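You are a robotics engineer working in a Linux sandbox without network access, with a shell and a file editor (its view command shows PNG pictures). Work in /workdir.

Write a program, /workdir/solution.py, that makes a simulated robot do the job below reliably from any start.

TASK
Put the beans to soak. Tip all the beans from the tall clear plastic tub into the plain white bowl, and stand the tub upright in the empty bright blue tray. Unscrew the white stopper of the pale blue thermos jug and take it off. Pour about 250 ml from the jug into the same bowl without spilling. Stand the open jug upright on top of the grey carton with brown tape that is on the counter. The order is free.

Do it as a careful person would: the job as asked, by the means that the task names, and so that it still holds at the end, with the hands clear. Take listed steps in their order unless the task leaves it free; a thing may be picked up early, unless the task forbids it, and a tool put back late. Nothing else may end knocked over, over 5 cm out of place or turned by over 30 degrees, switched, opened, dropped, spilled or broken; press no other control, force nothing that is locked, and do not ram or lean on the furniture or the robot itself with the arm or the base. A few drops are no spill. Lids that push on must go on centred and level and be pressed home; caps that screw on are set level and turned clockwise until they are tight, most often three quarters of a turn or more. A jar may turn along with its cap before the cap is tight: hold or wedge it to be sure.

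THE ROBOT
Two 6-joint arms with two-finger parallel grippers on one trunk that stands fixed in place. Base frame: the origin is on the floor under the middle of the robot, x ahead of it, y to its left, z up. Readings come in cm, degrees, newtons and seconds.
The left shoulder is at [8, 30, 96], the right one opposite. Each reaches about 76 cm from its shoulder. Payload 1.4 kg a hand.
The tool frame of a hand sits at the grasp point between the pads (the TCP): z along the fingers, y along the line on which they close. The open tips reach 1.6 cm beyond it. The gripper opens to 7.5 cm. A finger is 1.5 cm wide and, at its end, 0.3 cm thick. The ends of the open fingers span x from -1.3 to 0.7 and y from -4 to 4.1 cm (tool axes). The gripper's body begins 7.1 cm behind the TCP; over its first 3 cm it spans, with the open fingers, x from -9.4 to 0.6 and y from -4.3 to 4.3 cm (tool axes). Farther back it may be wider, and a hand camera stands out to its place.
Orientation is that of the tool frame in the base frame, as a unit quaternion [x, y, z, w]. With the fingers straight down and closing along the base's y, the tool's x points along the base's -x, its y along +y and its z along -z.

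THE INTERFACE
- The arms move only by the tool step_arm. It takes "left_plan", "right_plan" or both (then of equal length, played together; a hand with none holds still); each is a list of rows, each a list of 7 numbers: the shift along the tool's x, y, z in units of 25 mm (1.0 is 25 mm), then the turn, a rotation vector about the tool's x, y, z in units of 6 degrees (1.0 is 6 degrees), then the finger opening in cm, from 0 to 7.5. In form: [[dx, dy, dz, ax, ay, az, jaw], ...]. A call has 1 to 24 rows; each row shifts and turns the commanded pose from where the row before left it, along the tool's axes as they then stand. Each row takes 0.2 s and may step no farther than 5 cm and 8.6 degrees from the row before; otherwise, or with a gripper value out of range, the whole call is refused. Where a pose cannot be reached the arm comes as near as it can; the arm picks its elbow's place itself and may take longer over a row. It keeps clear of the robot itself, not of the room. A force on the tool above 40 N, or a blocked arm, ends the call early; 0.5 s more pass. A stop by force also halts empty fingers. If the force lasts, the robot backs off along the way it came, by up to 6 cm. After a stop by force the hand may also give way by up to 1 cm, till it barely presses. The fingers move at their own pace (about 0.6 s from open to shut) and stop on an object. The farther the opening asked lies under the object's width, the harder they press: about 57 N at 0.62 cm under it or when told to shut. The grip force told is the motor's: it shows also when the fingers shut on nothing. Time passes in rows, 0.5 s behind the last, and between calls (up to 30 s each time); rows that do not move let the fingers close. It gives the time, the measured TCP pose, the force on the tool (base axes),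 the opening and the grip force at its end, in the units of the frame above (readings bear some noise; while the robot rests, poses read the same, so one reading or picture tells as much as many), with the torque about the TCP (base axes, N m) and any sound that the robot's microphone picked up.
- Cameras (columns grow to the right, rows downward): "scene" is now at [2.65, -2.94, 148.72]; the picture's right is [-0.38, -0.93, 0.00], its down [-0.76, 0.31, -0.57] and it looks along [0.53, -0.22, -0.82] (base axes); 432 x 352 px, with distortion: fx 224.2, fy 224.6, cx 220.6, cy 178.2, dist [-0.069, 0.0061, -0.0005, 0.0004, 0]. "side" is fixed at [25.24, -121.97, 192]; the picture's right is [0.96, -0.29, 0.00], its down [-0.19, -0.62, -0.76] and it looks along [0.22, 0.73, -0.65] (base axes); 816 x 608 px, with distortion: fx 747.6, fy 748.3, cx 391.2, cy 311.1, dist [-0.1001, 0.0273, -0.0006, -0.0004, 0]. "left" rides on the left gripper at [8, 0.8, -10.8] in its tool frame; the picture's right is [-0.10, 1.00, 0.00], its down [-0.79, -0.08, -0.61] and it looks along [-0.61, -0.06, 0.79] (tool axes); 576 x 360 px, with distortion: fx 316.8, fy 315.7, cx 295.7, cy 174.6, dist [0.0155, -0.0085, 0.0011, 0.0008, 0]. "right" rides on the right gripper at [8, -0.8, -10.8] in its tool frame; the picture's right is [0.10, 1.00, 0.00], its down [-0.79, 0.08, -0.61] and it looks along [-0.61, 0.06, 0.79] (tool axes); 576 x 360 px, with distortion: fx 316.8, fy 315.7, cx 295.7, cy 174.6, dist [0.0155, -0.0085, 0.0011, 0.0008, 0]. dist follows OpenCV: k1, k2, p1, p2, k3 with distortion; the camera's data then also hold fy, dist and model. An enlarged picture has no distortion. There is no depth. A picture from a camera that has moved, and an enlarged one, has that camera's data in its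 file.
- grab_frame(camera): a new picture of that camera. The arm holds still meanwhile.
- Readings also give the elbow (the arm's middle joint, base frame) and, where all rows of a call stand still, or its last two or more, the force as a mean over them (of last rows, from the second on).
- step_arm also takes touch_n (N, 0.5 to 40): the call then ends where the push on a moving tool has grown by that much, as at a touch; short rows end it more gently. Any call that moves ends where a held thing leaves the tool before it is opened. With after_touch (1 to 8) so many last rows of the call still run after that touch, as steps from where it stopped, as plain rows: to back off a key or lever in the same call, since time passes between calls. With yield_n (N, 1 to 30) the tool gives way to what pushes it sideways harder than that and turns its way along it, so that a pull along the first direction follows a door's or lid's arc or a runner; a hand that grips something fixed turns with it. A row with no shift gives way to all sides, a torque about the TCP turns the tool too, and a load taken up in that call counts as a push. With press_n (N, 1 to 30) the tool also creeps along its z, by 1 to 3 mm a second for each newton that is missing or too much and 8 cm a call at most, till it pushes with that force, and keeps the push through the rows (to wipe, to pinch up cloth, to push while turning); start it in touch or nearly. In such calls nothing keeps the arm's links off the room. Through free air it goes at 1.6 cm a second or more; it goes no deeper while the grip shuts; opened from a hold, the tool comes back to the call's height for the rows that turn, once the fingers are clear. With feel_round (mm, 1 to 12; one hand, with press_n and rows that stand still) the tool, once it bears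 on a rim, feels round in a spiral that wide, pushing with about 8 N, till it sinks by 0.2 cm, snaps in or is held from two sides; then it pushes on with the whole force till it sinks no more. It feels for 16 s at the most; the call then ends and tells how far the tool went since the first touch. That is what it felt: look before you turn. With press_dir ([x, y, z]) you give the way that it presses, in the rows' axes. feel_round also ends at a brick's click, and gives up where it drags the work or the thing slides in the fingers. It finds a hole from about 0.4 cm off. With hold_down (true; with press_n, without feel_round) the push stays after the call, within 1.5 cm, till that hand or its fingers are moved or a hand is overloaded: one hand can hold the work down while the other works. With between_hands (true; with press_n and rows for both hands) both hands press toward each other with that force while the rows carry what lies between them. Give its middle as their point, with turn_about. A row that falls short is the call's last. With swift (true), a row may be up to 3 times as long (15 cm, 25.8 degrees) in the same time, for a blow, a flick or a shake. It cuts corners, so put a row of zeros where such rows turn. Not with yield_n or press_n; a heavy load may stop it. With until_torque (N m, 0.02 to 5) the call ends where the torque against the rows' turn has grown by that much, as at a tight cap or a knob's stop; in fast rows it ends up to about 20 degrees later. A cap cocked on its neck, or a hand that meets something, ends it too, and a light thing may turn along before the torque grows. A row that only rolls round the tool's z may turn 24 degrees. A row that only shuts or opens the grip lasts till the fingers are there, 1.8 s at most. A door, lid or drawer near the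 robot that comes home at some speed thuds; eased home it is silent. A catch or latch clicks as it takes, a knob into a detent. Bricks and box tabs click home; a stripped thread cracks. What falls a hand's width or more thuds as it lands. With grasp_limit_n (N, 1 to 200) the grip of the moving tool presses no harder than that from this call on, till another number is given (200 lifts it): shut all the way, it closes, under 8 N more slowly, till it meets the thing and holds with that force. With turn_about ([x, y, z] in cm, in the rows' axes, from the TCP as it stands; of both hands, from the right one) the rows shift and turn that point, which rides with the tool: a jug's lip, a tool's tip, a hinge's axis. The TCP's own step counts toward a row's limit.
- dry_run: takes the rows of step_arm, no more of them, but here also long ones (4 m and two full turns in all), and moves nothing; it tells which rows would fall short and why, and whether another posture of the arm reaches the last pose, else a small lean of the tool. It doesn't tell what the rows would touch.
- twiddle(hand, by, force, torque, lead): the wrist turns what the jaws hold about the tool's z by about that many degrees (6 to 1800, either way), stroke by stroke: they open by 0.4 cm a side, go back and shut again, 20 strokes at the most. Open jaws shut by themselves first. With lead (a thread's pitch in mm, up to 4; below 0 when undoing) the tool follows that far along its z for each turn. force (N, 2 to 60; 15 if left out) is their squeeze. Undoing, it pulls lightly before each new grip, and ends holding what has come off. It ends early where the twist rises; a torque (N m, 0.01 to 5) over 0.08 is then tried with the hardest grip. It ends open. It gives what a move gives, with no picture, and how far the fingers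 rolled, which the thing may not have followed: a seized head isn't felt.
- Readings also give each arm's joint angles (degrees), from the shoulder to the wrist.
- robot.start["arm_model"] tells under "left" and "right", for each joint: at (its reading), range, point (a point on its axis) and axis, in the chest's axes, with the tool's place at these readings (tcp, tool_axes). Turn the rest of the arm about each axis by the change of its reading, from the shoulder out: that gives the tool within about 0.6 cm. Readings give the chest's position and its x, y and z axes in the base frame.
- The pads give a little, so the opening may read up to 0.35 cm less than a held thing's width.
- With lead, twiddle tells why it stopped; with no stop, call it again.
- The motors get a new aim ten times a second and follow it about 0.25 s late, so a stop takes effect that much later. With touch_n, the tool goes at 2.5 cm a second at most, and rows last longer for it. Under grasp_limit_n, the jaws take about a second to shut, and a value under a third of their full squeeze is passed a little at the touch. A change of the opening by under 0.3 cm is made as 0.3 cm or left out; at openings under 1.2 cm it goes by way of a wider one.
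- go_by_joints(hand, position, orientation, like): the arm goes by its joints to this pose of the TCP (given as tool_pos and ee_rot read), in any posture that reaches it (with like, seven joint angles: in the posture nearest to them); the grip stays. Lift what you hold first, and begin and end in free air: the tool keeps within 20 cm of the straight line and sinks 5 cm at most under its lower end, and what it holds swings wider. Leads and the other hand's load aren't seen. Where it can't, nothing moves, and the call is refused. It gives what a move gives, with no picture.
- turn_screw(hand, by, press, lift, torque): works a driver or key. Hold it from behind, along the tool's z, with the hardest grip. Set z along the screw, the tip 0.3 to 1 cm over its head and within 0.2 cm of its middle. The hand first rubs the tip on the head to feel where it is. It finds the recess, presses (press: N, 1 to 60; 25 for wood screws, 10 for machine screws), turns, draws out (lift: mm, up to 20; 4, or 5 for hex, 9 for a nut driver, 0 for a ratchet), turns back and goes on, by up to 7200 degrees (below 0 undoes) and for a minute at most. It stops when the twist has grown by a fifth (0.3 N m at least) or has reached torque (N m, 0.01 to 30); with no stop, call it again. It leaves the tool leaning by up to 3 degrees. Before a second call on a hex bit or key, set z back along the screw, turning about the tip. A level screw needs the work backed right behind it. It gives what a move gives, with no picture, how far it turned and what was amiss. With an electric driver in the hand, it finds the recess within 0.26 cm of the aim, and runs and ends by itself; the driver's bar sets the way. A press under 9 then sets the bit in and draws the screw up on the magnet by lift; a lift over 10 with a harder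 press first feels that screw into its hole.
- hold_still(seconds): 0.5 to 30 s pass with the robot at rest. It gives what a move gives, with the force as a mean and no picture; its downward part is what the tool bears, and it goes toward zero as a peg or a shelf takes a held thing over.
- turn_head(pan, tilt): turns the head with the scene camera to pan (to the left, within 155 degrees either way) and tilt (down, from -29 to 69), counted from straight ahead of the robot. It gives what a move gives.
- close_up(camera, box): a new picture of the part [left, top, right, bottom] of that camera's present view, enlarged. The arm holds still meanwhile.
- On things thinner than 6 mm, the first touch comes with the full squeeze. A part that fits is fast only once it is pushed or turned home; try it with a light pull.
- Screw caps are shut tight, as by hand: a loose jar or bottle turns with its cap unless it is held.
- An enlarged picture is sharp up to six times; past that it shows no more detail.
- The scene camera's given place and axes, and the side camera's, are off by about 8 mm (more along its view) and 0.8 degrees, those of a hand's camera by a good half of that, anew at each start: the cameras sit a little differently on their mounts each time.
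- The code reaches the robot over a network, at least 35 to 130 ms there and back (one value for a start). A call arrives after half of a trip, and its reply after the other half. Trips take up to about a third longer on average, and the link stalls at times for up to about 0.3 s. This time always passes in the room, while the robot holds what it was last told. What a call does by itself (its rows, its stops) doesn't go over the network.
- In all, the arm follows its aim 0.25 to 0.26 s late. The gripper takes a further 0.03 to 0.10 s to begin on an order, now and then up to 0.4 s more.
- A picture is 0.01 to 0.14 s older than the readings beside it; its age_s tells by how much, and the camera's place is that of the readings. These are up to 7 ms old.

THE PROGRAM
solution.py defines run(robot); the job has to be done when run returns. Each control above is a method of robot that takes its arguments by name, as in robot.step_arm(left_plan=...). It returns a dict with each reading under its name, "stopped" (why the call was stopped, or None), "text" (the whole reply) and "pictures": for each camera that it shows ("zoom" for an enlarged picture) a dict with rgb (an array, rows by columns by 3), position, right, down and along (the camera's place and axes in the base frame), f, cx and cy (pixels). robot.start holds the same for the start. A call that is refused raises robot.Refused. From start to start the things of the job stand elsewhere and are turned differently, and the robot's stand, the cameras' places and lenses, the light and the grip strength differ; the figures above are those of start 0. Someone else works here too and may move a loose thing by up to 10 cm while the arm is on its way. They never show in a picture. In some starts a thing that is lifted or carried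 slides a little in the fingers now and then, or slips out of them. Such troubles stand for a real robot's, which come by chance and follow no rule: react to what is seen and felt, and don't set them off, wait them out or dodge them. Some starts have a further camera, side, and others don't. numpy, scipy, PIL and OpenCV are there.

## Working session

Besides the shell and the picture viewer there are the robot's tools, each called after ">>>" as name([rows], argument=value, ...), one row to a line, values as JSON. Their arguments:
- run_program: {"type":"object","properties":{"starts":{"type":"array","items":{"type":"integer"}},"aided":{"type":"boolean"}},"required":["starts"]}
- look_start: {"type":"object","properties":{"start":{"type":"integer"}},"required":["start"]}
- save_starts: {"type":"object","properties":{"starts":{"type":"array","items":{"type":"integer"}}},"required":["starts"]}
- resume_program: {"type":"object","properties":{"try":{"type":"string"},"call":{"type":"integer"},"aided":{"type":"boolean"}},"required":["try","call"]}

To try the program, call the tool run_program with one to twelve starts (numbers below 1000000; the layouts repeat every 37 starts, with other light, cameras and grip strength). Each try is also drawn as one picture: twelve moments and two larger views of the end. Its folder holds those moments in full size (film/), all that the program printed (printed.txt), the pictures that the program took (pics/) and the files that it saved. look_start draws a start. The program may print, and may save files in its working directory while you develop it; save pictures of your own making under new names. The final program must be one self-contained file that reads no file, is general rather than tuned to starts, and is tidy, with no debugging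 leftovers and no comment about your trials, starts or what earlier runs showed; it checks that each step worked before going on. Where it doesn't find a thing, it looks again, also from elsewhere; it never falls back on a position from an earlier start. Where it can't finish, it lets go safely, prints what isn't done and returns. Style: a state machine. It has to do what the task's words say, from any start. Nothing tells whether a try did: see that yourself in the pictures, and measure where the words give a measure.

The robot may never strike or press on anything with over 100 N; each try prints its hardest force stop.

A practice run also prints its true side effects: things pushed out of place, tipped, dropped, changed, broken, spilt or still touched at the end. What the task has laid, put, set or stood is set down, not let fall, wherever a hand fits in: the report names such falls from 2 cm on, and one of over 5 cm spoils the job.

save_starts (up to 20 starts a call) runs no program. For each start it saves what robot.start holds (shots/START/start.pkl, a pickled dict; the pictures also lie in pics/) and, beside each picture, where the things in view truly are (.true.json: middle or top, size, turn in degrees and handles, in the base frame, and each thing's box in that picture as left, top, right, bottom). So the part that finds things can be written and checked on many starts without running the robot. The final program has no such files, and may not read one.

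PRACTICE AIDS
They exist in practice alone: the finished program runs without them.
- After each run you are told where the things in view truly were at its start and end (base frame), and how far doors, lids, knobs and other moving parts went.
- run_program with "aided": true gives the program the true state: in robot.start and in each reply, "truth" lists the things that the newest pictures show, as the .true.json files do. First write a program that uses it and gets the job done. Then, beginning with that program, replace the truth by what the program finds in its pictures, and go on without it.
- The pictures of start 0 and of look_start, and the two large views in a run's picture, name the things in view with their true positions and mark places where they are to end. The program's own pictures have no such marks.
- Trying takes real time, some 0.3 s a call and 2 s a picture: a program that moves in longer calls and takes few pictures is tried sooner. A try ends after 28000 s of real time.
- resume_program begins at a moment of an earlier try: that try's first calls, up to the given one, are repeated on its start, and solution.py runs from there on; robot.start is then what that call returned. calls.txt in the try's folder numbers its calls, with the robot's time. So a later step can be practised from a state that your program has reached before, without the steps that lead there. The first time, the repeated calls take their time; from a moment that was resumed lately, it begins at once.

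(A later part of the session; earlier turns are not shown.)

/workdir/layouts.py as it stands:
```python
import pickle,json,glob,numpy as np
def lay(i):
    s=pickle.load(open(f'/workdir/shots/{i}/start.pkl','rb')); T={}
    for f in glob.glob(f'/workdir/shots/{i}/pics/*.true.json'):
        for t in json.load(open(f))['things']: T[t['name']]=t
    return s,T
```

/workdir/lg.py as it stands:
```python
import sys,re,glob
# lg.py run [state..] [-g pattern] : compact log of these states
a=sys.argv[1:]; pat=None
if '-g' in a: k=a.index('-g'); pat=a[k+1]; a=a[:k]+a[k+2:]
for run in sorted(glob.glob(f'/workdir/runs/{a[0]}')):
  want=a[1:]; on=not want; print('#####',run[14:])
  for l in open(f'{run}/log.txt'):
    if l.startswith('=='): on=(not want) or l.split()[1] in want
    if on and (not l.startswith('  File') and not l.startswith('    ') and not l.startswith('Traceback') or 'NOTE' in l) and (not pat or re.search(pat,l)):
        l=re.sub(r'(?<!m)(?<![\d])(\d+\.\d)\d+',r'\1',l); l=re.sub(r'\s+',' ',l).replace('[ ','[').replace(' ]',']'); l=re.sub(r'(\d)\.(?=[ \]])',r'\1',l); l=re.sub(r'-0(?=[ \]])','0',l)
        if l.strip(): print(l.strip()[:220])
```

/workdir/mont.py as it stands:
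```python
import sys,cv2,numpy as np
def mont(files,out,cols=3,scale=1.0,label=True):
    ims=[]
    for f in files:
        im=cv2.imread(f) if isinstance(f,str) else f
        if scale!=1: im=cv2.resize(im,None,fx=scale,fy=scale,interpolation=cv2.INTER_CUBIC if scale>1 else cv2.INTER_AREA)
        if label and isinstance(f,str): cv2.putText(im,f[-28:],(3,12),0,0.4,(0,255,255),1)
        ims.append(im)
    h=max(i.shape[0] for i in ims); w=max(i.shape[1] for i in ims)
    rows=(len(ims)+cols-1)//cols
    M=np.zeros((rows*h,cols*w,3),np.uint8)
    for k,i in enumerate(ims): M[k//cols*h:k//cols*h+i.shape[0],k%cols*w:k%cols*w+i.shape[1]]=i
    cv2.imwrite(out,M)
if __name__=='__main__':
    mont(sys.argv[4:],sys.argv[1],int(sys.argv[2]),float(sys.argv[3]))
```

>>> run_program(starts=[0,1,2,3,4,5,7,8,11,14,21,29], aided=true)

```text
start 0: the program ran to its end; ended at 658 s after 769 calls; force stops 0; side effects: none; picture: runs/020_start0/film.png
truly, at the start (base frame, cm): bean tub middle [39.2, -58.2, 90.5], turned 23.0 degrees; noodle bowl middle [48.4, -33.1, 89.2], turned -16.0 degrees; blue tray top [86.9, -23.8, 85.3], turned 86.0 degrees; thermos jug middle [45.4, 3.0, 97.1], turned 108.0 degrees; spare straw carton middle [67.1, 8.0, 89.5], turned -101.0 degrees; bag drawer middle [50.7, 54.0, 70.5], slid to 0.0 (shut 0.0, open 33.0); sponge middle [62.0, 53.0, 86.6]; tool drawer middle [50.6, -53.8, 70.4], slid to 0.0 (shut 0.0, open 33.0); stock drawer middle [50.6, 2.7, 70.4], slid to 0.0 (shut 0.0, open 33.0); thermos stopper middle [46.3, 0.2, 109.3], turned 108.0 degrees; kettle switch middle [61.6, -60.2, 88.8], turned to 0.0 degrees (shut 0.0, open 14.0)
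truly, at the end (base frame, cm): bean tub middle [80.2, -25.9, 90.8], turned 94.0 degrees; noodle bowl middle [48.4, -33.1, 89.2], turned -16.0 degrees; blue tray top [85.9, -23.7, 85.3], turned 87.0 degrees; thermos jug middle [63.6, 4.3, 106.1], turned -117.0 degrees; spare straw carton middle [67.1, 8.0, 89.5], turned -101.0 degrees; wiping cloth middle [38.1, 81.6, 86.5], its own corners [[35.0, 78.1, 85.3], [29.4, 86.3, 86.4], [40.9, 93.8, 86.6], [39.4, 74.0, 87.4]], 48% lying open; large preserved egg middle [49.3, 75.8, 92.5], turned 85.0 degrees; large preserved egg middle [49.7, 81.2, 92.5], turned -96.0 degrees
truly, parts that move: bag drawer slides from 0 (shut) to 330 (open) mm: 0 at the start, 0 to 0 on the way, 0 at the end; tool drawer slides from 0 (shut) to 330 (open) mm: 0 at the start, 0 to 0 on the way, 0 at the end; stock drawer slides from 0 (shut) to 330 (open) mm: 0 at the start, 0 to 0 on the way, 0 at the end; kettle switch turns from 0 (shut) to 14 (open) degrees: 0 at the start, 0 to 0 on the way, 0 at the end; large egg box lid turns from 0 (shut) to 170 (open) degrees: -0 at the start, -0 to -0 on the way, -0 at the end; kettle lid turns from 0 (shut) to 82 (open) degrees: -0 at the start, -0 to -0 on the way, -0 at the end
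The bowl holds 296 ml.
review: the tub is not to be seen
review: the tub is not to be seen
review: the tub is not to be seen
review: the tub is not to be seen
review: the tub is not to be seen
review: the tub is not to be seen
review: the tub is not to be seen
review: the tub is not to be seen
Not done: the tub does not stand in the tray

start 1: the program ran to its end; ended at 473 s after 585 calls; force stops 0; side effects: spilled 14 ml or g; something was spilt; picture: runs/020_start1/film.png
truly, at the start (base frame, cm): bean tub middle [50.7, -47.7, 90.5], turned -157.0 degrees; noodle bowl middle [50.1, -25.0, 89.2], turned -78.0 degrees; blue tray top [87.9, -25.4, 85.3], turned -83.0 degrees; thermos jug middle [43.3, 8.4, 97.1], turned 52.0 degrees; spare straw carton middle [73.7, 8.6, 89.5], turned -97.0 degrees; tool drawer middle [50.6, -53.8, 70.4], slid to 0.0 (shut 0.0, open 33.0); thermos stopper middle [41.5, 6.0, 109.3], turned 52.0 degrees; bag drawer middle [50.7, 54.0, 70.5], slid to 0.0 (shut 0.0, open 33.0); sponge middle [62.0, 53.0, 86.6]; kettle switch middle [61.6, -60.2, 88.8], turned to 0.0 degrees (shut 0.0, open 14.0); stock drawer middle [50.6, 2.7, 70.4], slid to 0.0 (shut 0.0, open 33.0); large preserved egg middle [48.8, 70.4, 92.5], turned -95.0 degrees; small preserved egg middle [53.7, 71.7, 87.2], turned 90.0 degrees; kettle middle [71.5, -61.3, 96.4], turned -110.0 degrees; kettle base middle [72.6, -58.3, 86.1], turned -110.0 degrees
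truly, at the end (base frame, cm): bean tub middle [82.5, -25.7, 90.8], turned -129.0 degrees; noodle bowl middle [50.0, -25.0, 89.2], turned -79.0 degrees; blue tray top [87.8, -25.4, 85.3], turned -83.0 degrees; thermos jug middle [74.1, 11.6, 106.1], turned 108.0 degrees; spare straw carton middle [73.7, 8.6, 89.5], turned -97.0 degrees; thermos stopper middle [40.4, -65.1, 87.3], turned 110.0 degrees; wiping cloth middle [38.1, 81.6, 86.5], its own corners [[35.0, 78.1, 85.3], [29.4, 86.3, 86.4], [40.9, 93.8, 86.6], [39.4, 74.0, 87.4]], 48% lying open; large preserved egg middle [48.8, 70.4, 92.5], turned -95.0 degrees; large preserved egg middle [49.3, 75.8, 92.5], turned 85.0 degrees; large preserved egg middle [49.7, 81.2, 92.5], turned -96.0 degrees
truly, parts that move: tool drawer slides from 0 (shut) to 330 (open) mm: 0 at the start, 0 to 0 on the way, 0 at the end; bag drawer slides from 0 (shut) to 330 (open) mm: 0 at the start, 0 to 0 on the way, 0 at the end; kettle switch turns from 0 (shut) to 14 (open) degrees: 0 at the start, 0 to 0 on the way, 0 at the end; stock drawer slides from 0 (shut) to 330 (open) mm: 0 at the start, 0 to 0 on the way, 0 at the end; large egg box lid turns from 0 (shut) to 170 (open) degrees: -0 at the start, -0 to -0 on the way, -0 at the end; kettle lid turns from 0 (shut) to 82 (open) degrees: -0 at the start, -0 to -0 on the way, -0 at the end; spray bottle trigger turns from 0 (shut) to 20 (open) degrees: -0 at the start, -0 to -0 on the way, -0 at the end
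The bowl holds 285 ml.
review: the tub is not to be seen
review: the tub is not to be seen
review: the tub is not to be seen
review: the tub is not to be seen
review: the tub is not to be seen
review: the tub is not to be seen
review: the tub is not to be seen
review: the tub is not to be seen
Not done: the tub does not stand in the tray

start 2: the program ran to its end; ended at 380 s after 406 calls; force stops 0; side effects: none; picture: runs/020_start2/film.png
truly, at the start (base frame, cm): bean tub middle [38.5, -46.5, 90.5], turned 23.0 degrees; noodle bowl middle [42.4, -27.8, 89.2], turned -86.0 degrees; blue tray top [81.1, -26.0, 85.3], turned -91.0 degrees; thermos jug middle [45.9, 3.4, 97.1], turned 20.0 degrees; spare straw carton middle [72.7, 14.5, 89.5], turned 91.0 degrees; thermos stopper middle [43.1, 2.4, 109.3], turned 20.0 degrees; sponge middle [62.0, 53.0, 86.6]; kettle switch middle [61.6, -60.2, 88.8], turned to 0.0 degrees (shut 0.0, open 14.0); tool drawer middle [50.6, -53.8, 70.4], slid to 0.0 (shut 0.0, open 33.0)
truly, at the end (base frame, cm): bean tub middle [76.6, -29.7, 90.8], turned 8.0 degrees; noodle bowl middle [42.4, -27.8, 89.2], turned -86.0 degrees; blue tray top [81.1, -26.0, 85.3], turned -91.0 degrees; thermos jug middle [70.9, 17.6, 106.1], turned 108.0 degrees; spare straw carton middle [72.7, 14.5, 89.5], turned 91.0 degrees; thermos stopper middle [44.7, -66.2, 87.3], turned 149.0 degrees; wiping cloth middle [38.1, 81.6, 86.5], its own corners [[35.0, 78.1, 85.3], [29.4, 86.3, 86.4], [40.9, 93.8, 86.6], [39.4, 74.0, 87.4]], 48% lying open; large preserved egg middle [48.8, 70.4, 92.5], turned -95.0 degrees; large preserved egg middle [49.3, 75.8, 92.5], turned 85.0 degrees; small preserved egg middle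 [48.5, 76.8, 87.2], turned 89.0 degrees; large preserved egg middle [49.7, 81.2, 92.5], turned -96.0 degrees
truly, parts that move: kettle switch turns from 0 (shut) to 14 (open) degrees: 0 at the start, 0 to 0 on the way, 0 at the end; tool drawer slides from 0 (shut) to 330 (open) mm: 0 at the start, 0 to 0 on the way, 0 at the end; stock drawer slides from 0 (shut) to 330 (open) mm: 0 at the start, 0 to 0 on the way, 0 at the end; kettle lid turns from 0 (shut) to 82 (open) degrees: -0 at the start, -0 to -0 on the way, -0 at the end; spray bottle trigger turns from 0 (shut) to 20 (open) degrees: -0 at the start, -0 to -0 on the way, -0 at the end
The bowl holds 280 ml.

start 3: the program ran to its end; ended at 602 s after 761 calls; force stops 0; side effects: bean tub tipped; spilled 21 ml or g; bean tub was dropped, not set down; something was spilt; picture: runs/020_start3/film.png
truly, at the start (base frame, cm): bean tub middle [43.8, -58.6, 90.5], turned 7.0 degrees; noodle bowl middle [44.8, -25.9, 89.2], turned -67.0 degrees; blue tray top [86.0, -20.9, 85.3], turned -94.0 degrees; thermos jug middle [39.4, 4.0, 97.1], turned -70.0 degrees; spare straw carton middle [69.5, 21.1, 89.5], turned 117.0 degrees; thermos stopper middle [38.4, 6.8, 109.3], turned -70.0 degrees; kettle switch middle [61.6, -55.2, 88.8], turned to 0.0 degrees (shut 0.0, open 14.0); tool drawer middle [50.6, -48.8, 70.4], slid to 0.0 (shut 0.0, open 33.0); stock drawer middle [50.6, 7.7, 70.4], slid to 0.0 (shut 0.0, open 33.0)
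truly, at the end (base frame, cm): bean tub middle [-0.6, -54.7, 3.4], turned -55.0 degrees; noodle bowl middle [44.8, -25.9, 89.2], turned -67.0 degrees; blue tray top [86.0, -20.9, 85.3], turned -94.0 degrees; thermos jug middle [67.5, 23.8, 106.1], turned 114.0 degrees; spare straw carton middle [69.5, 21.1, 89.5], turned 117.0 degrees; thermos stopper middle [39.0, -46.4, 87.3], turned 159.0 degrees; large preserved egg middle [48.8, 75.4, 92.5], turned -95.0 degrees; wiping cloth middle [38.1, 86.6, 86.5], its own corners [[35.0, 83.1, 85.3], [29.4, 91.3, 86.4], [40.9, 98.8, 86.6], [39.4, 79.0, 87.4]], 48% lying open; large preserved egg middle [49.3, 80.8, 92.5], turned 85.0 degrees
truly, parts that move: kettle switch turns from 0 (shut) to 14 (open) degrees: 0 at the start, 0 to 0 on the way, 0 at the end; tool drawer slides from 0 (shut) to 330 (open) mm: 0 at the start, 0 to 0 on the way, 0 at the end; stock drawer slides from 0 (shut) to 330 (open) mm: 0 at the start, 0 to 0 on the way, 0 at the end; kettle lid turns from 0 (shut) to 82 (open) degrees: -0 at the start, -0 to -0 on the way, -0 at the end; spray bottle trigger turns from 0 (shut) to 20 (open) degrees: -0 at the start, -0 to -0 on the way, -0 at the end
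stow_stopper: the stopper is still in the jug
The bowl holds 285 ml.
check_beans: the right arm was stopped in row 8 (right hand): the held thing left the tool; the commanded pose is now the measured one
review: the tub is not to be seen
review: the tub is not to be seen
review: the tub is not to be seen
review: the tub is not to be seen
review: the tub is not to be seen
review: the tub is not to be seen
review: the tub is not to be seen
Not done: the beans are not all in the bowl
Not done: the tub does not stand in the tray

start 4: the program ran to its end; ended at 513 s after 608 calls; force stops 0; side effects: bean tub is still touched; picture: runs/020_start4/film.png
truly, at the start (base frame, cm): bean tub middle [35.2, -48.1, 90.5], turned -16.0 degrees; noodle bowl middle [45.3, -18.4, 89.2], turned -118.0 degrees; blue tray top [79.0, -19.0, 85.3], turned 0.0 degrees; thermos jug middle [42.0, 15.7, 97.1], turned 53.0 degrees; spare straw carton middle [72.4, 13.1, 89.5], turned 110.0 degrees; thermos stopper middle [40.2, 13.3, 109.3], turned 53.0 degrees; stock drawer middle [50.6, 12.7, 70.4], slid to 0.0 (shut 0.0, open 33.0); kettle switch middle [61.6, -50.2, 88.8], turned to 0.0 degrees (shut 0.0, open 14.0); tool drawer middle [50.6, -43.8, 70.4], slid to 0.0 (shut 0.0, open 33.0); sponge middle [62.0, 63.0, 86.6]
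truly, at the end (base frame, cm): bean tub middle [14.6, -62.5, 109.9], turned -36.0 degrees; noodle bowl middle [45.3, -18.4, 89.2], turned -118.0 degrees; blue tray top [77.2, -19.1, 85.3], turned -4.0 degrees; thermos jug middle [71.9, 16.3, 106.1], turned 107.0 degrees; spare straw carton middle [72.4, 13.1, 89.5], turned 109.0 degrees; thermos stopper middle [46.4, -62.1, 87.3], turned 174.0 degrees; large preserved egg middle [48.8, 80.4, 92.5], turned -95.0 degrees
truly, parts that move: stock drawer slides from 0 (shut) to 330 (open) mm: 0 at the start, 0 to 0 on the way, 0 at the end; kettle switch turns from 0 (shut) to 14 (open) degrees: 0 at the start, 0 to 0 on the way, 0 at the end; tool drawer slides from 0 (shut) to 330 (open) mm: 0 at the start, 0 to 0 on the way, 0 at the end; kettle lid turns from 0 (shut) to 82 (open) degrees: -0 at the start, -0 to -0 on the way, -0 at the end
The bowl holds 270 ml.
review: the tub is not to be seen
review: the tub is not to be seen
review: the tub is not to be seen
review: the tub is not to be seen
review: the tub is not to be seen
review: the tub is not to be seen
review: the tub is not to be seen
review: the tub is not to be seen
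Not done: the tub does not stand in the tray

start 5: the program ran to its end; ended at 511 s after 534 calls; force stops 0; side effects: none; picture: runs/020_start5/film.png
truly, at the start (base frame, cm): bean tub middle [37.6, -44.5, 90.5], turned 175.0 degrees; noodle bowl middle [50.4, -12.8, 89.2], turned -80.0 degrees; blue tray top [79.0, -19.0, 85.3], turned 0.0 degrees; thermos jug middle [45.0, 18.7, 97.1], turned 104.0 degrees; spare straw carton middle [67.8, 24.0, 89.5], turned -96.0 degrees; thermos stopper middle [45.7, 15.8, 109.3], turned 104.0 degrees; stock drawer middle [50.6, 12.7, 70.4], slid to 0.0 (shut 0.0, open 33.0); kettle switch middle [61.6, -50.2, 88.8], turned to 0.0 degrees (shut 0.0, open 14.0); tool drawer middle [50.6, -43.8, 70.4], slid to 0.0 (shut 0.0, open 33.0); bag drawer middle [50.7, 64.0, 70.5], slid to 0.0 (shut 0.0, open 33.0)
truly, at the end (base frame, cm): bean tub middle [76.9, -28.9, 90.8], turned -75.0 degrees; noodle bowl middle [50.4, -12.8, 89.2], turned -80.0 degrees; blue tray top [79.0, -19.2, 85.3], turned 0.0 degrees; thermos jug middle [68.0, 27.0, 106.1], turned 78.0 degrees; spare straw carton middle [67.8, 24.0, 89.5], turned -96.0 degrees; thermos stopper middle [35.5, -61.8, 87.3], turned 178.0 degrees; large preserved egg middle [48.8, 80.4, 92.5], turned -95.0 degrees; wiping cloth middle [38.1, 91.6, 86.5], its own corners [[35.0, 88.1, 85.3], [29.4, 96.3, 86.4], [40.9, 103.8, 86.6], [39.4, 84.0, 87.4]], 48% lying open
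truly, parts that move: stock drawer slides from 0 (shut) to 330 (open) mm: 0 at the start, 0 to 0 on the way, 0 at the end; kettle switch turns from 0 (shut) to 14 (open) degrees: 0 at the start, 0 to 0 on the way, 0 at the end; tool drawer slides from 0 (shut) to 330 (open) mm: 0 at the start, 0 to 0 on the way, 0 at the end; bag drawer slides from 0 (shut) to 330 (open) mm: 0 at the start, 0 to 0 on the way, 0 at the end; kettle lid turns from 0 (shut) to 82 (open) degrees: -0 at the start, -0 to -0 on the way, -0 at the end; spray bottle trigger turns from 0 (shut) to 20 (open) degrees: -0 at the start, -0 to -0 on the way, -0 at the end
The bowl holds 301 ml.

start 7: the program ran to its end; ended at 524 s after 637 calls; force stops 0; side effects: none; picture: runs/020_start7/film.png
truly, at the start (base frame, cm): bean tub middle [44.5, -52.6, 90.5], turned -109.0 degrees; noodle bowl middle [49.5, -20.1, 89.2], turned 57.0 degrees; blue tray top [87.2, -15.1, 85.3], turned 80.0 degrees; thermos jug middle [37.4, 10.2, 97.1], turned 169.0 degrees; spare straw carton middle [79.5, 11.7, 89.5], turned -2.0 degrees; stock drawer middle [50.6, 12.7, 70.4], slid to 0.0 (shut 0.0, open 33.0); thermos stopper middle [40.3, 9.7, 109.3], turned 169.0 degrees; tool drawer middle [50.6, -43.8, 70.4], slid to 0.0 (shut 0.0, open 33.0); kettle switch middle [61.6, -50.2, 88.8], turned to 0.0 degrees (shut 0.0, open 14.0); sponge middle [62.0, 63.0, 86.6]; kettle middle [71.5, -51.3, 96.4], turned -110.0 degrees; kettle base middle [72.6, -48.3, 86.1], turned -110.0 degrees
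truly, at the end (base frame, cm): bean tub middle [77.8, -19.1, 90.8], turned -70.0 degrees; noodle bowl middle [49.7, -20.1, 89.2], turned 59.0 degrees; blue tray top [87.2, -15.1, 85.3], turned 80.0 degrees; thermos jug middle [44.0, 12.2, 97.1], turned 77.0 degrees; spare straw carton middle [79.5, 11.7, 89.5], turned -2.0 degrees; thermos stopper middle [39.7, -38.2, 87.3], turned 127.0 degrees; large preserved egg middle [48.8, 80.4, 92.5], turned -95.0 degrees; wiping cloth middle [38.1, 91.6, 86.5], its own corners [[35.0, 88.1, 85.3], [29.4, 96.3, 86.4], [40.9, 103.8, 86.6], [39.4, 84.0, 87.4]], 48% lying open
truly, parts that move: stock drawer slides from 0 (shut) to 330 (open) mm: 0 at the start, 0 to 0 on the way, 0 at the end; tool drawer slides from 0 (shut) to 330 (open) mm: 0 at the start, 0 to 0 on the way, 0 at the end; kettle switch turns from 0 (shut) to 14 (open) degrees: 0 at the start, 0 to 0 on the way, 0 at the end; kettle lid turns from 0 (shut) to 82 (open) degrees: -0 at the start, -0 to -0 on the way, -0 at the end
pour_water: the jug does not reach the bowl
pour_water: the jug does not reach the bowl
pour_water: the jug does not reach the bowl
pour_water: the jug does not reach the bowl
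pour_water: the jug does not reach the bowl
pour_water: the jug does not reach the bowl
pour_water: the jug does not reach the bowl
review: the tub is not to be seen
review: the tub is not to be seen
review: the tub is not to be seen
review: the tub is not to be seen
review: the tub is not to be seen
review: the tub is not to be seen
review: the tub is not to be seen
review: the tub is not to be seen
Not done: the bowl does not hold the water
Not done: the jug does not stand on the carton
Not done: the tub does not stand in the tray

start 8: the program ran to its end; ended at 531 s after 674 calls; force stops 0; side effects: spilled 46 ml or g; something was spilt; picture: runs/020_start8/film.png
truly, at the start (base frame, cm): bean tub middle [41.6, -70.0, 90.5], turned 145.0 degrees; noodle bowl middle [46.3, -31.1, 89.2], turned 86.0 degrees; blue tray top [79.0, -39.0, 85.3], turned 0.0 degrees; thermos jug middle [40.2, -8.9, 97.1], turned -33.0 degrees; spare straw carton middle [76.9, -11.6, 89.5], turned -8.0 degrees; large preserved egg middle [48.8, 60.4, 92.5], turned -95.0 degrees; sponge middle [62.0, 43.0, 86.6]; thermos stopper middle [37.7, -7.3, 109.3], turned -33.0 degrees; bag drawer middle [50.7, 44.0, 70.5], slid to 0.0 (shut 0.0, open 33.0); small preserved egg middle [53.7, 61.7, 87.2], turned 90.0 degrees; large preserved egg middle [55.0, 65.3, 92.5], turned 85.0 degrees
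truly, at the end (base frame, cm): bean tub middle [76.2, -33.3, 90.8], turned -112.0 degrees; noodle bowl middle [45.8, -31.1, 89.2], turned 86.0 degrees; blue tray top [79.0, -39.0, 85.3], turned 0.0 degrees; thermos jug middle [71.5, -14.1, 106.1], turned -92.0 degrees; spare straw carton middle [76.9, -11.6, 89.5], turned -8.0 degrees; wiping cloth middle [38.1, 71.6, 86.5], its own corners [[35.0, 68.1, 85.3], [29.4, 76.3, 86.4], [40.9, 83.8, 86.6], [39.4, 64.0, 87.4]], 48% lying open; large preserved egg middle [48.8, 60.4, 92.5], turned -95.0 degrees; large egg box lid middle [52.6, 70.9, 94.8], turned to -0.0 degrees (shut 0.0, open 170.0); small egg box lid middle [51.1, 71.5, 89.3], turned to -0.0 degrees (shut 0.0, open 170.0); thermos stopper middle [38.6, 34.3, 87.3], turned 162.0 degrees; small preserved egg middle [48.3, 76.7, 87.2], turned 88.0 degrees; large preserved egg middle [55.0, 65.3, 92.5], turned 85.0 degrees; delivery note middle [50.8, 65.7, 85.0], its own corners [[44.6, 72.7, 85.0], [44.6, 58.7, 85.0], [57.1, 58.7, 85.1], [57.1, 72.7, 85.0]], 100% lying open
truly, parts that move: bag drawer slides from 0 (shut) to 330 (open) mm: 0 at the start, 0 to 0 on the way, 0 at the end; large egg box lid turns from 0 (shut) to 170 (open) degrees: -0 at the start, -0 to -0 on the way, -0 at the end; small egg box lid turns from 0 (shut) to 170 (open) degrees: -0 at the start, -0 to -0 on the way, -0 at the end; stock drawer slides from 0 (shut) to 330 (open) mm: 0 at the start, 0 to 0 on the way, 0 at the end; reset key slides from 0 (shut) to 2 (open) mm: -0 at the start, -0 to -0 on the way, -0 at the end; tare key slides from 0 (shut) to 2 (open) mm: -0 at the start, -0 to -0 on the way, -0 at the end; kettle lid turns from 0 (shut) to 82 (open)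 degrees: -0 at the start, -0 to -0 on the way, -0 at the end; kettle switch turns from 0 (shut) to 14 (open) degrees: 0 at the start, 0 to 0 on the way, 0 at the end
The bowl holds 301 ml.
place_tub: the tray has been moved
review: the tub is not to be seen
review: the tub is not to be seen
review: the tub is not to be seen
review: the tub is not to be seen
review: the tub is not to be seen
review: the tub is not to be seen
review: the tub is not to be seen
Not done: the tub does not stand in the tray

start 11: the program ran to its end; ended at 510 s after 634 calls; force stops 0; side effects: none; picture: runs/020_start11/film.png
truly, at the start (base frame, cm): bean tub middle [41.9, -42.1, 90.5], turned -65.0 degrees; noodle bowl middle [53.6, -13.3, 89.2], turned -9.0 degrees; blue tray top [79.0, -9.0, 85.3], turned 0.0 degrees; thermos jug middle [47.6, 19.7, 97.1], turned 70.0 degrees; spare straw carton middle [69.1, 24.3, 89.5], turned -84.0 degrees; stock drawer middle [50.6, 22.7, 70.4], slid to 0.0 (shut 0.0, open 33.0); thermos stopper middle [46.6, 16.9, 109.3], turned 70.0 degrees; kettle switch middle [61.6, -40.2, 88.8], turned to 0.0 degrees (shut 0.0, open 14.0); tool drawer middle [50.6, -33.8, 70.4], slid to 0.0 (shut 0.0, open 33.0); kettle middle [71.5, -41.3, 96.4], turned -110.0 degrees; kettle base middle [72.6, -38.3, 86.1], turned -110.0 degrees
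truly, at the end (base frame, cm): bean tub middle [74.3, -18.4, 90.8], turned 1.0 degrees; noodle bowl middle [53.6, -13.3, 89.2], turned -9.0 degrees; blue tray top [78.6, -9.4, 85.3], turned -1.0 degrees; thermos jug middle [69.0, 27.3, 106.1], turned 105.0 degrees; spare straw carton middle [69.1, 24.3, 89.5], turned -84.0 degrees
truly, parts that move: stock drawer slides from 0 (shut) to 330 (open) mm: 0 at the start, 0 to 0 on the way, 0 at the end; kettle switch turns from 0 (shut) to 14 (open) degrees: 0 at the start, 0 to 0 on the way, 0 at the end; tool drawer slides from 0 (shut) to 330 (open) mm: 0 at the start, 0 to 0 on the way, 0 at the end; kettle lid turns from 0 (shut) to 82 (open) degrees: -0 at the start, -0 to -0 on the way, -0 at the end
The bowl holds 290 ml.
review: the tub is not to be seen
review: the tub is not to be seen
review: the tub is not to be seen
review: the tub is not to be seen
review: the tub is not to be seen
review: the tub is not to be seen
review: the tub is not to be seen
review: the tub is not to be seen
Not done: the beans are not all in the bowl
Not done: the tub does not stand in the tray

start 14: the program ran to its end; ended at 948 s after 1229 calls; force stops 0; side effects: spilled 535 ml or g; something was spilt; picture: runs/020_start14/film.png
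truly, at the start (base frame, cm): bean tub middle [37.0, -28.8, 90.5], turned 117.0 degrees; noodle bowl middle [42.8, -7.5, 89.2], turned -153.0 degrees; blue tray top [79.4, -7.9, 85.3], turned -171.0 degrees; thermos jug middle [44.3, 18.2, 97.1], turned -135.0 degrees; spare straw carton middle [70.9, 38.1, 89.5], turned 57.0 degrees; kettle switch middle [61.6, -40.2, 88.8], turned to 0.0 degrees (shut 0.0, open 14.0); tool drawer middle [50.6, -33.8, 70.4], slid to 0.0 (shut 0.0, open 33.0); kettle base middle [72.6, -38.3, 86.1], turned -110.0 degrees; kettle middle [71.5, -41.3, 96.4], turned -110.0 degrees; thermos stopper middle [46.4, 20.3, 109.3], turned -135.0 degrees; stock drawer middle [50.6, 22.7, 70.4], slid to 0.0 (shut 0.0, open 33.0); kettle lid middle [72.5, -38.7, 106.5], turned to -0.0 degrees (shut 0.0, open 82.0); blue tray middle [79.4, -7.9, 88.7], turned -171.0 degrees
truly, at the end (base frame, cm): bean tub middle [78.2, -15.4, 90.8], turned 103.0 degrees; noodle bowl middle [42.8, -7.5, 89.2], turned -153.0 degrees; blue tray top [79.4, -7.9, 85.3], turned -171.0 degrees; thermos jug middle [41.8, 23.3, 97.1], turned 7.0 degrees; spare straw carton middle [70.9, 38.1, 89.5], turned 57.0 degrees; thermos stopper middle [39.5, -50.7, 87.3], turned -163.0 degrees
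truly, parts that move: kettle switch turns from 0 (shut) to 14 (open) degrees: 0 at the start, 0 to 0 on the way, 0 at the end; tool drawer slides from 0 (shut) to 330 (open) mm: 0 at the start, 0 to 0 on the way, 0 at the end; stock drawer slides from 0 (shut) to 330 (open) mm: 0 at the start, 0 to 0 on the way, 0 at the end; kettle lid turns from 0 (shut) to 82 (open) degrees: -0 at the start, -0 to -0 on the way, -0 at the end
pour_water: only 6 ml are in the bowl
pour_water: only 5 ml are in the bowl
pour_water: only 5 ml are in the bowl
pour_water: only 5 ml are in the bowl
pour_water: only 5 ml are in the bowl
pour_water: only 5 ml are in the bowl
pour_water: only 5 ml are in the bowl
review: the tub is not to be seen
review: the tub is not to be seen
review: the tub is not to be seen
review: the tub is not to be seen
review: the tub is not to be seen
review: the tub is not to be seen
review: the tub is not to be seen
review: the tub is not to be seen
Not done: the bowl does not hold the water
Not done: the jug does not stand on the carton
Not done: the tub does not stand in the tray

start 21: the program ran to its end; ended at 275 s after 456 calls; force stops 0; side effects: none; picture: runs/020_start21/film.png
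truly, at the start (base frame, cm): bean tub middle [48.6, -14.5, 90.5], turned -82.0 degrees; noodle bowl middle [49.5, 12.1, 89.2], turned 180.0 degrees; blue tray top [84.1, 17.5, 85.3], turned -174.0 degrees; thermos jug middle [45.5, 47.9, 97.1], turned -65.0 degrees; spare straw carton middle [70.1, 53.8, 89.5], turned 105.0 degrees; kettle switch middle [61.6, -20.2, 88.8], turned to 0.0 degrees (shut 0.0, open 14.0); stock drawer middle [50.6, 42.7, 70.4], slid to 0.0 (shut 0.0, open 33.0); tool drawer middle [50.6, -13.8, 70.4], slid to 0.0 (shut 0.0, open 33.0); thermos stopper middle [44.3, 50.6, 109.3], turned -65.0 degrees; kettle middle [71.5, -21.3, 96.4], turned -110.0 degrees; kettle base middle [72.6, -18.3, 86.1], turned -110.0 degrees; kettle lid middle [72.5, -18.7, 106.5], turned to -0.0 degrees (shut 0.0, open 82.0)
truly, at the end (base frame, cm): bean tub middle [79.4, 24.4, 90.8], turned -53.0 degrees; noodle bowl middle [49.5, 12.1, 89.2], turned 180.0 degrees; blue tray top [84.0, 17.5, 85.3], turned -173.0 degrees; thermos jug middle [45.5, 47.9, 97.1], turned -65.0 degrees; spare straw carton middle [70.1, 53.8, 89.5], turned 105.0 degrees; thermos stopper middle [44.3, 50.6, 109.3], turned -65.0 degrees
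truly, parts that move: kettle switch turns from 0 (shut) to 14 (open) degrees: 0 at the start, 0 to 0 on the way, 0 at the end; stock drawer slides from 0 (shut) to 330 (open) mm: 0 at the start, 0 to 0 on the way, 0 at the end; tool drawer slides from 0 (shut) to 330 (open) mm: 0 at the start, 0 to 0 on the way, 0 at the end; kettle lid turns from 0 (shut) to 82 (open) degrees: -0 at the start, -0 to -0 on the way, -0 at the end
turn_jug: found no way to turn the jug's handle towards a hand
turn_jug: found no way to turn the jug's handle towards a hand
turn_jug: found no way to turn the jug's handle towards a hand
turn_jug: found no way to turn the jug's handle towards a hand
turn_jug: found no way to turn the jug's handle towards a hand
turn_jug: found no way to turn the jug's handle towards a hand
turn_jug: found no way to turn the jug's handle towards a hand
review: the tub is not to be seen
review: the tub is not to be seen
review: the tub is not to be seen
review: the tub is not to be seen
review: the tub is not to be seen
review: the tub is not to be seen
review: the tub is not to be seen
review: the tub is not to be seen
Not done: the stopper is not off the jug
Not done: the bowl does not hold the water
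Not done: the jug does not stand on the carton
Not done: the tub does not stand in the tray

start 29: the program ran to its end; ended at 552 s after 679 calls; force stops 0; side effects: none; picture: runs/020_start29/film.png
truly, at the start (base frame, cm): bean tub middle [39.4, -42.5, 90.5], turned -29.0 degrees; noodle bowl middle [46.2, -14.2, 89.2], turned -44.0 degrees; blue tray top [79.7, -11.4, 85.3], turned -81.0 degrees; thermos jug middle [42.4, 21.4, 97.1], turned 30.0 degrees; spare straw carton middle [78.8, 12.7, 89.5], turned 1.0 degrees; thermos stopper middle [39.8, 19.9, 109.3], turned 30.0 degrees; tool drawer middle [55.6, -38.8, 70.4], slid to 0.0 (shut 0.0, open 33.0); stock drawer middle [55.6, 17.7, 70.4], slid to 0.0 (shut 0.0, open 33.0); bag drawer middle [55.7, 69.0, 70.5], slid to 0.0 (shut 0.0, open 33.0); kettle switch middle [66.6, -45.2, 88.8], turned to 0.0 degrees (shut 0.0, open 14.0); sponge middle [67.0, 68.0, 86.6]
truly, at the end (base frame, cm): bean tub middle [74.0, -14.7, 90.8], turned 57.0 degrees; noodle bowl middle [45.8, -14.5, 89.2], turned -53.0 degrees; blue tray top [79.7, -11.4, 85.3], turned -81.0 degrees; thermos jug middle [72.9, 16.6, 106.1], turned 112.0 degrees; spare straw carton middle [78.8, 12.7, 89.5], turned 1.0 degrees; thermos stopper middle [45.1, -57.6, 87.3], turned 104.0 degrees
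truly, parts that move: tool drawer slides from 0 (shut) to 330 (open) mm: 0 at the start, 0 to 0 on the way, 0 at the end; stock drawer slides from 0 (shut) to 330 (open) mm: 0 at the start, 0 to 0 on the way, 0 at the end; bag drawer slides from 0 (shut) to 330 (open) mm: 0 at the start, 0 to 0 on the way, 0 at the end; kettle switch turns from 0 (shut) to 14 (open) degrees: 0 at the start, 0 to 0 on the way, 0 at the end; kettle lid turns from 0 (shut) to 82 (open) degrees: -0 at the start, -0 to -0 on the way, -0 at the end
unscrew: the jug has been moved
hold_jug: the left hand does not see the jug
The bowl holds 290 ml.
review: the tub is not to be seen
review: the tub is not to be seen
review: the tub is not to be seen
review: the tub is not to be seen
review: the tub is not to be seen
review: the tub is not to be seen
review: the tub is not to be seen
review: the tub is not to be seen
Not done: the tub does not stand in the tray
```

```bash
cd /workdir; mkdir -p old/v20 && cp src/* old/v20/; python lg.py '020_start14' lift_jug pour_water | head -70
```

```text
##### 020_start14
== lift_jug 364 t374 real 1407
#115 inspect bowl m0.97 [43.8 -7.8 84.7] y170 t1.3 guess [0.4 -0.1 -0.3] t0.0 true [42.8 -7.5 85] y-153 t0
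#117 inspect bowl m0.97 [43.9 -7.8 84.6] y170 t1.3 guess [0.4 -0.1 -0.4] t0.0 true [42.8 -7.5 85] y-153 t0
#118 inspect bowl m0.20 [39.5 -10.3 86.9] y155 t2.0 guess [3.5 3.4 1.9] t0.0 true [42.8 -7.5 85] y-153 t0
#119 inspect bowl m0.20 [43.9 -3 86.4] y178 t1.7 guess [-2.6 -2.8 1.4] t0.0 true [42.8 -7.5 85] y-153 t0
#120 inspect carton m0.59 [72.5 37.9 84.8] y56 t1.0 guess [0.3 0.2 -0.2] t0.0 true [70.9 38.1 85] y57 t0
#122 inspect carton m0.60 [72.5 37.9 84.7] y56 t0.8 guess [0.3 0.2 -0.3] t0.0 true [70.9 38.1 85] y57 t0
#123 inspect carton m0.49 [75.6 39.9 82.9] y55 t3.3 guess [-1.1 -5.3 -2.1] t0.0 true [70.9 38.1 85] y57 t0
#124 inspect carton m0.47 [68.2 34.7 88.5] y55 t2.9 guess [0.6 4.5 3.5] t0.0 true [70.9 38.1 85] y57 t0
[379 381] l lift at [51.7 27.5 95.6] err [-0.6 0.1 -2.3] [1 3 0] W 10.0 op 1.4
[381 383] l weigh at [52.2 27.5 97.5] err [0 0.1 -0.4] [0 1 1] W 14.4 op 1.4
#125 inspect jug m0.79 [46.2 18 87.6] y-115 t2.4 guess [0.4 0.1 -0.1] t1.1 true [44.7 18 87.3] y-117 t1
== pour_water 382 t383 real 1477
#126 inspect bowl m0.97 [43.8 -7.8 84.7] y169 t1.2 guess [0.3 -0.1 -0.3] t0.0 true [42.8 -7.5 85] y-153 t0
#128 inspect bowl m0.97 [43.9 -7.9 84.6] y173 t1.4 guess [0.4 -0.2 -0.4] t0.0 true [42.8 -7.5 85] y-153 t0
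#129 inspect bowl m0.22 [39 -9.9 88.6] y158 t1.5 guess [3 3.7 3.6] t0.0 true [42.8 -7.5 85] y-153 t0
#130 inspect bowl m0.21 [43.7 -4.4 86.9] y179 t1.3 guess [-2.8 -4.2 1.9] t0.0 true [42.8 -7.5 85] y-153 t0
[400 397] l travel at [64.3 -0.9 116.8] err [-0.8 0.5 0.7] [-1 3 0] W 14.4 op 1.5
[402 398] l settle at [65 -1.4 115.7] err [-0.2 0 -0.4] [0 2 0] W 14.4 op 1.5
#131 inspect jug m0.33 [68.5 0.3 100] y-162 t56.2 guess [1.6 -0.8 -0.9] t58.6 true [65.2 -6.6 95.3] y-71 t68
#132 inspect jug m0.31 [72.6 1.9 96.5] y-162 t55.5 guess [5.8 0.8 -4.4] t58.6 true [65.1 -6.7 95.3] y-72 t68
#133 inspect bowl m0.97 [43.8 -7.8 84.7] y170 t1.1 guess [0.3 -0.1 -0.3] t0.0 true [42.8 -7.5 85] y-153 t0
#135 inspect bowl m0.97 [43.8 -7.8 84.7] y169 t1.1 guess [0.4 -0.1 -0.3] t0.0 true [42.8 -7.5 85] y-153 t0
#136 inspect bowl m0.20 [50 -2.9 86.4] y176 t2.1 guess [-2.5 0.3 1.4] t0.0 true [42.8 -7.5 85] y-153 t0
#137 inspect bowl m0.21 [35.6 -13.1 86.4] y156 t0.5 guess [-0.4 0.6 1.4] t0.0 true [42.8 -7.5 85] y-153 t0
#138 water_in 6 m0.91 tilt 60.0/58.6 jug [64.2, -3.8, 107.4] y108 t68
[411 402] l hop at [65.1 -2 113] err [0.8 -0.3 -2.5] [1 2 0] W 14.4 op 1.5
#139 water_in 6 m0.91 tilt 67.0/65.2 jug [64.6, -3.9, 104.5] y116 t73
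[413 403] l hop at [64 -2.3 113.9] err [0.9 -0.2 -1.5] [1 1 0] W 14.4 op 1.5
#140 water_in 6 m0.91 tilt 74.0/73.5 jug [62.8, -3.9, 104.5] y101 t76
[415 404] l hop at [63 -2.8 113.8] err [0.9 -0.3 -1.1] [1 0 0] W 14.4 op 1.5
#141 water_in 6 m0.91 tilt 79.6/80.3 jug [62.6, -4.0, 104.3] y120 t82
[417 405] l hop at [62.2 -3.2 113.4] err [0.8 -0.4 -1] [1 0 0] W 14.4 op 1.5
#142 water_in 6 m0.90 tilt 83.2/83.8 jug [61.9, -4.2, 103.9] y125 t84
[419 406] l hop at [61.6 -3.3 113.2] err [0.8 -0.3 -0.9] [1 -1 0] W 14.4 op 1.5
#143 water_in 6 m0.90 tilt 85.5/86.6 jug [61.6, -4.2, 103.7] y132 t86
[421 408] l hop at [61.3 -3.4 113.4] err [0.9 -0.4 -0.8] [1 -1 0] W 14.4 op 1.5
#144 water_in 6 m0.90 tilt 87.0/88.2 jug [61.3, -4.2, 103.8] y135 t87
[423 409] l hop at [61 -3.5 113.3] err [0.8 -0.3 -0.8] [1 -1 0] W 14.4 op 1.5
#145 water_in 6 m0.90 tilt 88.3/89.7 jug [61.1, -4.2, 103.7] y139 t89
[425 410] l hop at [60.6 -3.7 113.5] err [0.8 -0.4 -0.6] [1 -1 0] W 14.4 op 1.5
#146 water_in 6 m0.90 tilt 89.6/91.3 jug [60.9, -4.2, 103.9] y142 t90
[427 411] l hop at [60.2 -3.8 113.9] err [0.7 -0.3 -0.3] [1 -2 0] W 14.4 op 1.5
#147 water_in 6 m0.91 tilt 90.9/92.9 jug [60.6, -4.3, 104.2] y145 t91
[429 412] l hop at [59.8 -3.9 114.5] err [0.7 -0.3 0.2] [1 -3 0] W 14.4 op 1.5
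#148 water_in 6 m0.89 tilt 92.2/94.8 jug [60.4, -4.4, 104.9] y148 t93
[431 413] l hop at [59.5 -4 115.1] err [0.7 -0.3 0.7] [0 -3 0] W 14.4 op 1.5
#149 water_in 6 m0.89 tilt 93.5/96.8 jug [60.2, -4.4, 105.6] y152 t94
[433 414] l hop at [59.1 -4 115.9] err [0.6 -0.2 1.4] [0 -5 0] W 14.4 op 1.5
#150 water_in 6 m0.89 tilt 94.8/99.0 jug [60.1, -4.4, 106.4] y155 t96
[435 415] l hop at [58.6 -4.2 116.6] err [0.5 -0.3 2] [-1 -6 0] W 14.4 op 1.5
#151 water_in 6 m0.89 tilt 96.1/101.2 jug [59.9, -4.5, 107.2] y158 t97
[437 416] l hop at [58.1 -4.2 117.6] err [0.4 -0.1 2.8] [-1 -7 0] W 14.4 op 1.5
#152 water_in 0 m0.88 tilt 97.4/103.6 jug [59.7, -4.5, 108.3] y161 t99
[439 418] l hop at [57.7 -4.4 118.3] err [0.3 -0.2 3.4] [-1 -8 0] W 14.4 op 1.5
#153 water_in 0 m0.88 tilt 98.7/105.8 jug [59.6, -4.7, 109.1] y163 t101
[441 419] l hop at [57.2 -4.4 119.5] err [0.2 0 4.5] [-2 -10 0] W 14.4 op 1.5
#154 water_in 0 m0.89 tilt 100.0/108.4 jug [59.5, -4.7, 110.5] y164 t102
[443 420] l hop at [56.5 -4.4 120.7] err [-0.1 0.1 5.4] [-3 -11 0] W 14.4 op 1.5
#155 water_in 0 m0.89 tilt 101.3/110.7 jug [59.1, -4.7, 111.8] y165 t104
[445 421] l hop at [56 -4.5 121.3] err [-0.3 0.2 5.7] [-3 -12 0] W 14.4 op 1.5
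#156 water_in 0 m0.88 tilt 102.6/112.6 jug [58.9, -4.8, 112.7] y166 t106
[447 422] l hop at [55.3 -4.6 122.2] err [-0.5 0.2 6.5] [-3 -13 0] W 14.4 op 1.5
#157 water_in 0 m0.88 tilt 103.9/114.8 jug [58.5, -4.9, 113.9] y167 t107
[449 423] l hop at [54.9 -4.6 122.7] err [-0.5 0.3 6.7] [-4 -13 0] W 14.4 op 1.5
#158 water_in 0 m0.88 tilt 105.2/116.3 jug [58.3, -4.9, 114.2] y168 t108
[451 424] l hop at [54.5 -4.6 123.1] err [-0.6 0.4 6.9] [-4 -14 1] W 14.4 op 1.5
#159 water_in 0 m0.89 tilt 106.5/117.6 jug [58.0, -4.9, 114.8] y169 t109
[453 426] l hop at [54 -4.7 123.7] err [-0.7 0.5 7.2] [-5 -14 1] W 14.4 op 1.5Traceback (most recent call last):
  File "/workdir/lg.py", line 11, in <module>
    if l.strip(): print(l.strip()[:220])
                  ~~~~~^^^^^^^^^^^^^^^^^
BrokenPipeError: [Errno 32] Broken pipe
```

View /workdir/runs/020_start14/film.png

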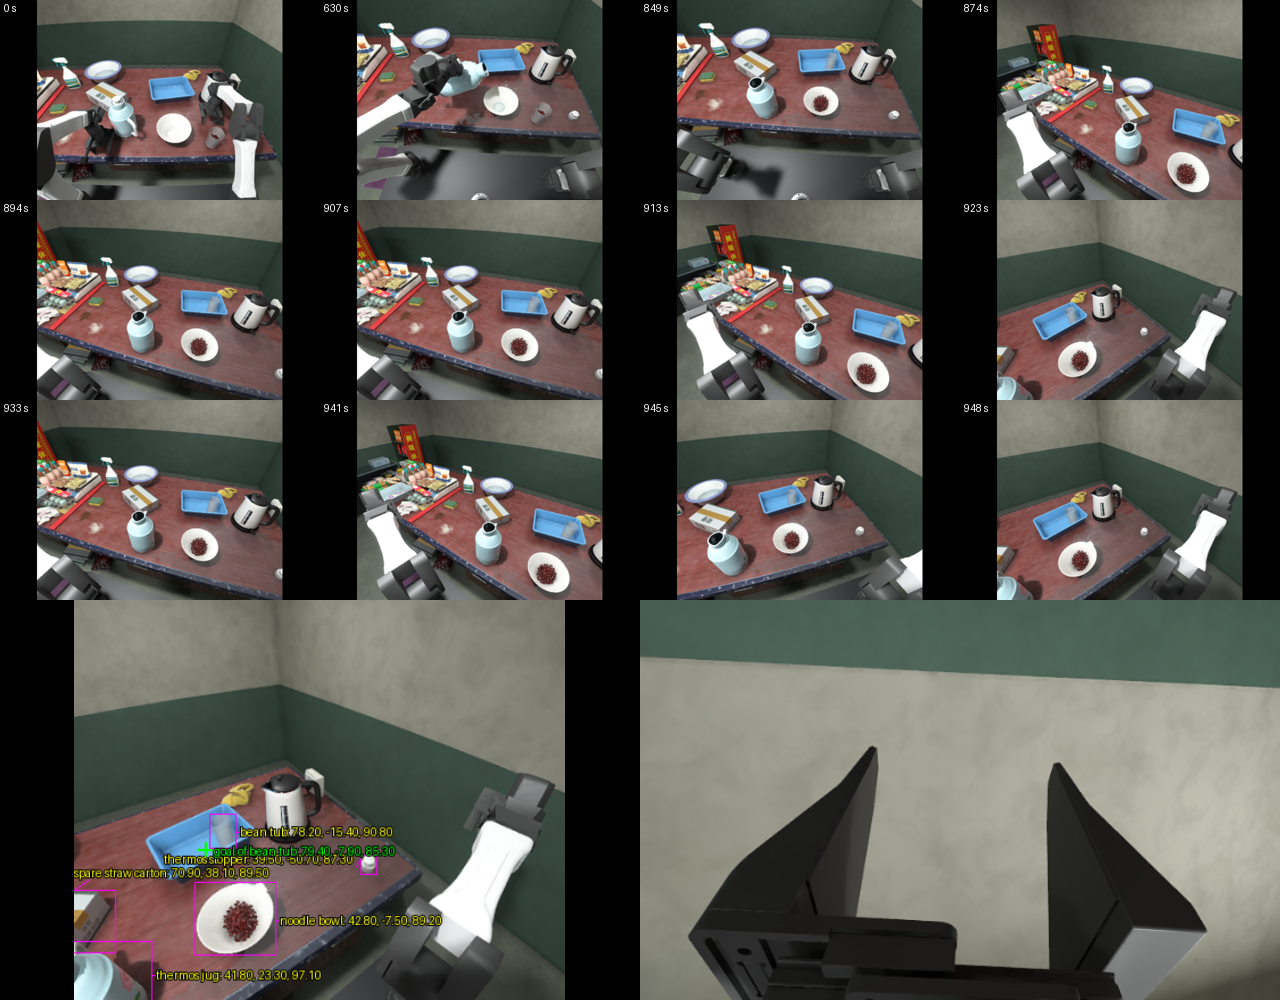

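```bash
cd /workdir && cat vis.py dd.py | head -90; ls runs/020_start14/data | sed -n '120,140p'; grep -n "NOTE\|MOVED" runs/020_start14/log.txt | cut -c1-200 | head -30
```

```text
import glob,pickle,cv2,numpy as np,time
np.set_printoptions(precision=2,suppress=True,linewidth=200)
src=''.join(open(f).read() for n in (10,20,30,40,50,70,72,74,95) for f in glob.glob(f'/workdir/src/{n}_*.py'))
exec(compile(src,'all','exec'))
from dd import rd
from mont import mont
from layouts import lay
def draw(view,items,s=1,dots=False):
    im=cv2.resize(np.clip(view.rgb,0,255).astype(np.uint8)[:,:,::-1],None,fx=s,fy=s,interpolation=cv2.INTER_CUBIC).copy()
    for pose,model,col in items:
        o=model(carried(inverse(pose),view.eye[None])[0]) if callable(model) else model
        a,b=[(view.pixels(carried(pose,o[:,k]))+.5)*s-.5 for k in (0,1)]
        for p,q in zip(a,b):
            p,q=p+(q-p)*.25,p+(q-p)*.75
            if abs(p).max()<5000: cv2.line(im,tuple(np.round(p*16).astype(int)),tuple(np.round(q*16).astype(int)),col,1,cv2.LINE_AA,4)
    return im
def label(im,t):
    cv2.putText(im,t,(3,14),0,.45,(0,0,0),3); cv2.putText(im,t,(3,14),0,.45,(0,255,255),1); return im
def vw(f):
    d=rd(f); v=View(d['pic'],d['mount']); h=d['tag'].split('_')[0]
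    if h in d['arms']: v.eye-=d['arms'][h]['bias']
    return d,v
def ff(run,*ns): return [glob.glob(f'/workdir/runs/{run}/data/{n:03d}_*')[0] for n in ns]
import pickle,glob,cv2,numpy as np
def rd(f):
    d=pickle.load(open(f,'rb')); d['pic']['rgb']=cv2.imdecode(np.frombuffer(d['pic'].pop('png'),np.uint8),1); d['T']={t['name']:t for t in d['truth'] or []}; d['f']=f; return d
def bgr(f): return rd(f)['pic']['rgb'][:,:,::-1].copy()
120_zoom_carton.pkl
121_wide.pkl
122_zoom_carton.pkl
123_zoom_carton.pkl
124_zoom_carton.pkl
125_zoom_jug.pkl
126_zoom_bowl.pkl
127_wide.pkl
128_zoom_bowl.pkl
129_zoom_bowl.pkl
130_zoom_bowl.pkl
131_zoom_jug.pkl
132_zoom_jug.pkl
133_zoom_bowl.pkl
134_wide.pkl
135_zoom_bowl.pkl
136_zoom_bowl.pkl
137_zoom_bowl.pkl
138_water_in.pkl
139_water_in.pkl
140_water_in.pkl
2:     NOTE 1 step_arm left joints allow a turn about the tool's z of: [120.0, -120.0]
4:     NOTE 3 step_arm right joints allow a turn about the tool's z of: [120.0, -120.0]
826:     MOVED 984 bean tub [ 37.  -28.8  90.5] -> [ 37.8 -27.6  90.5] t 0
```

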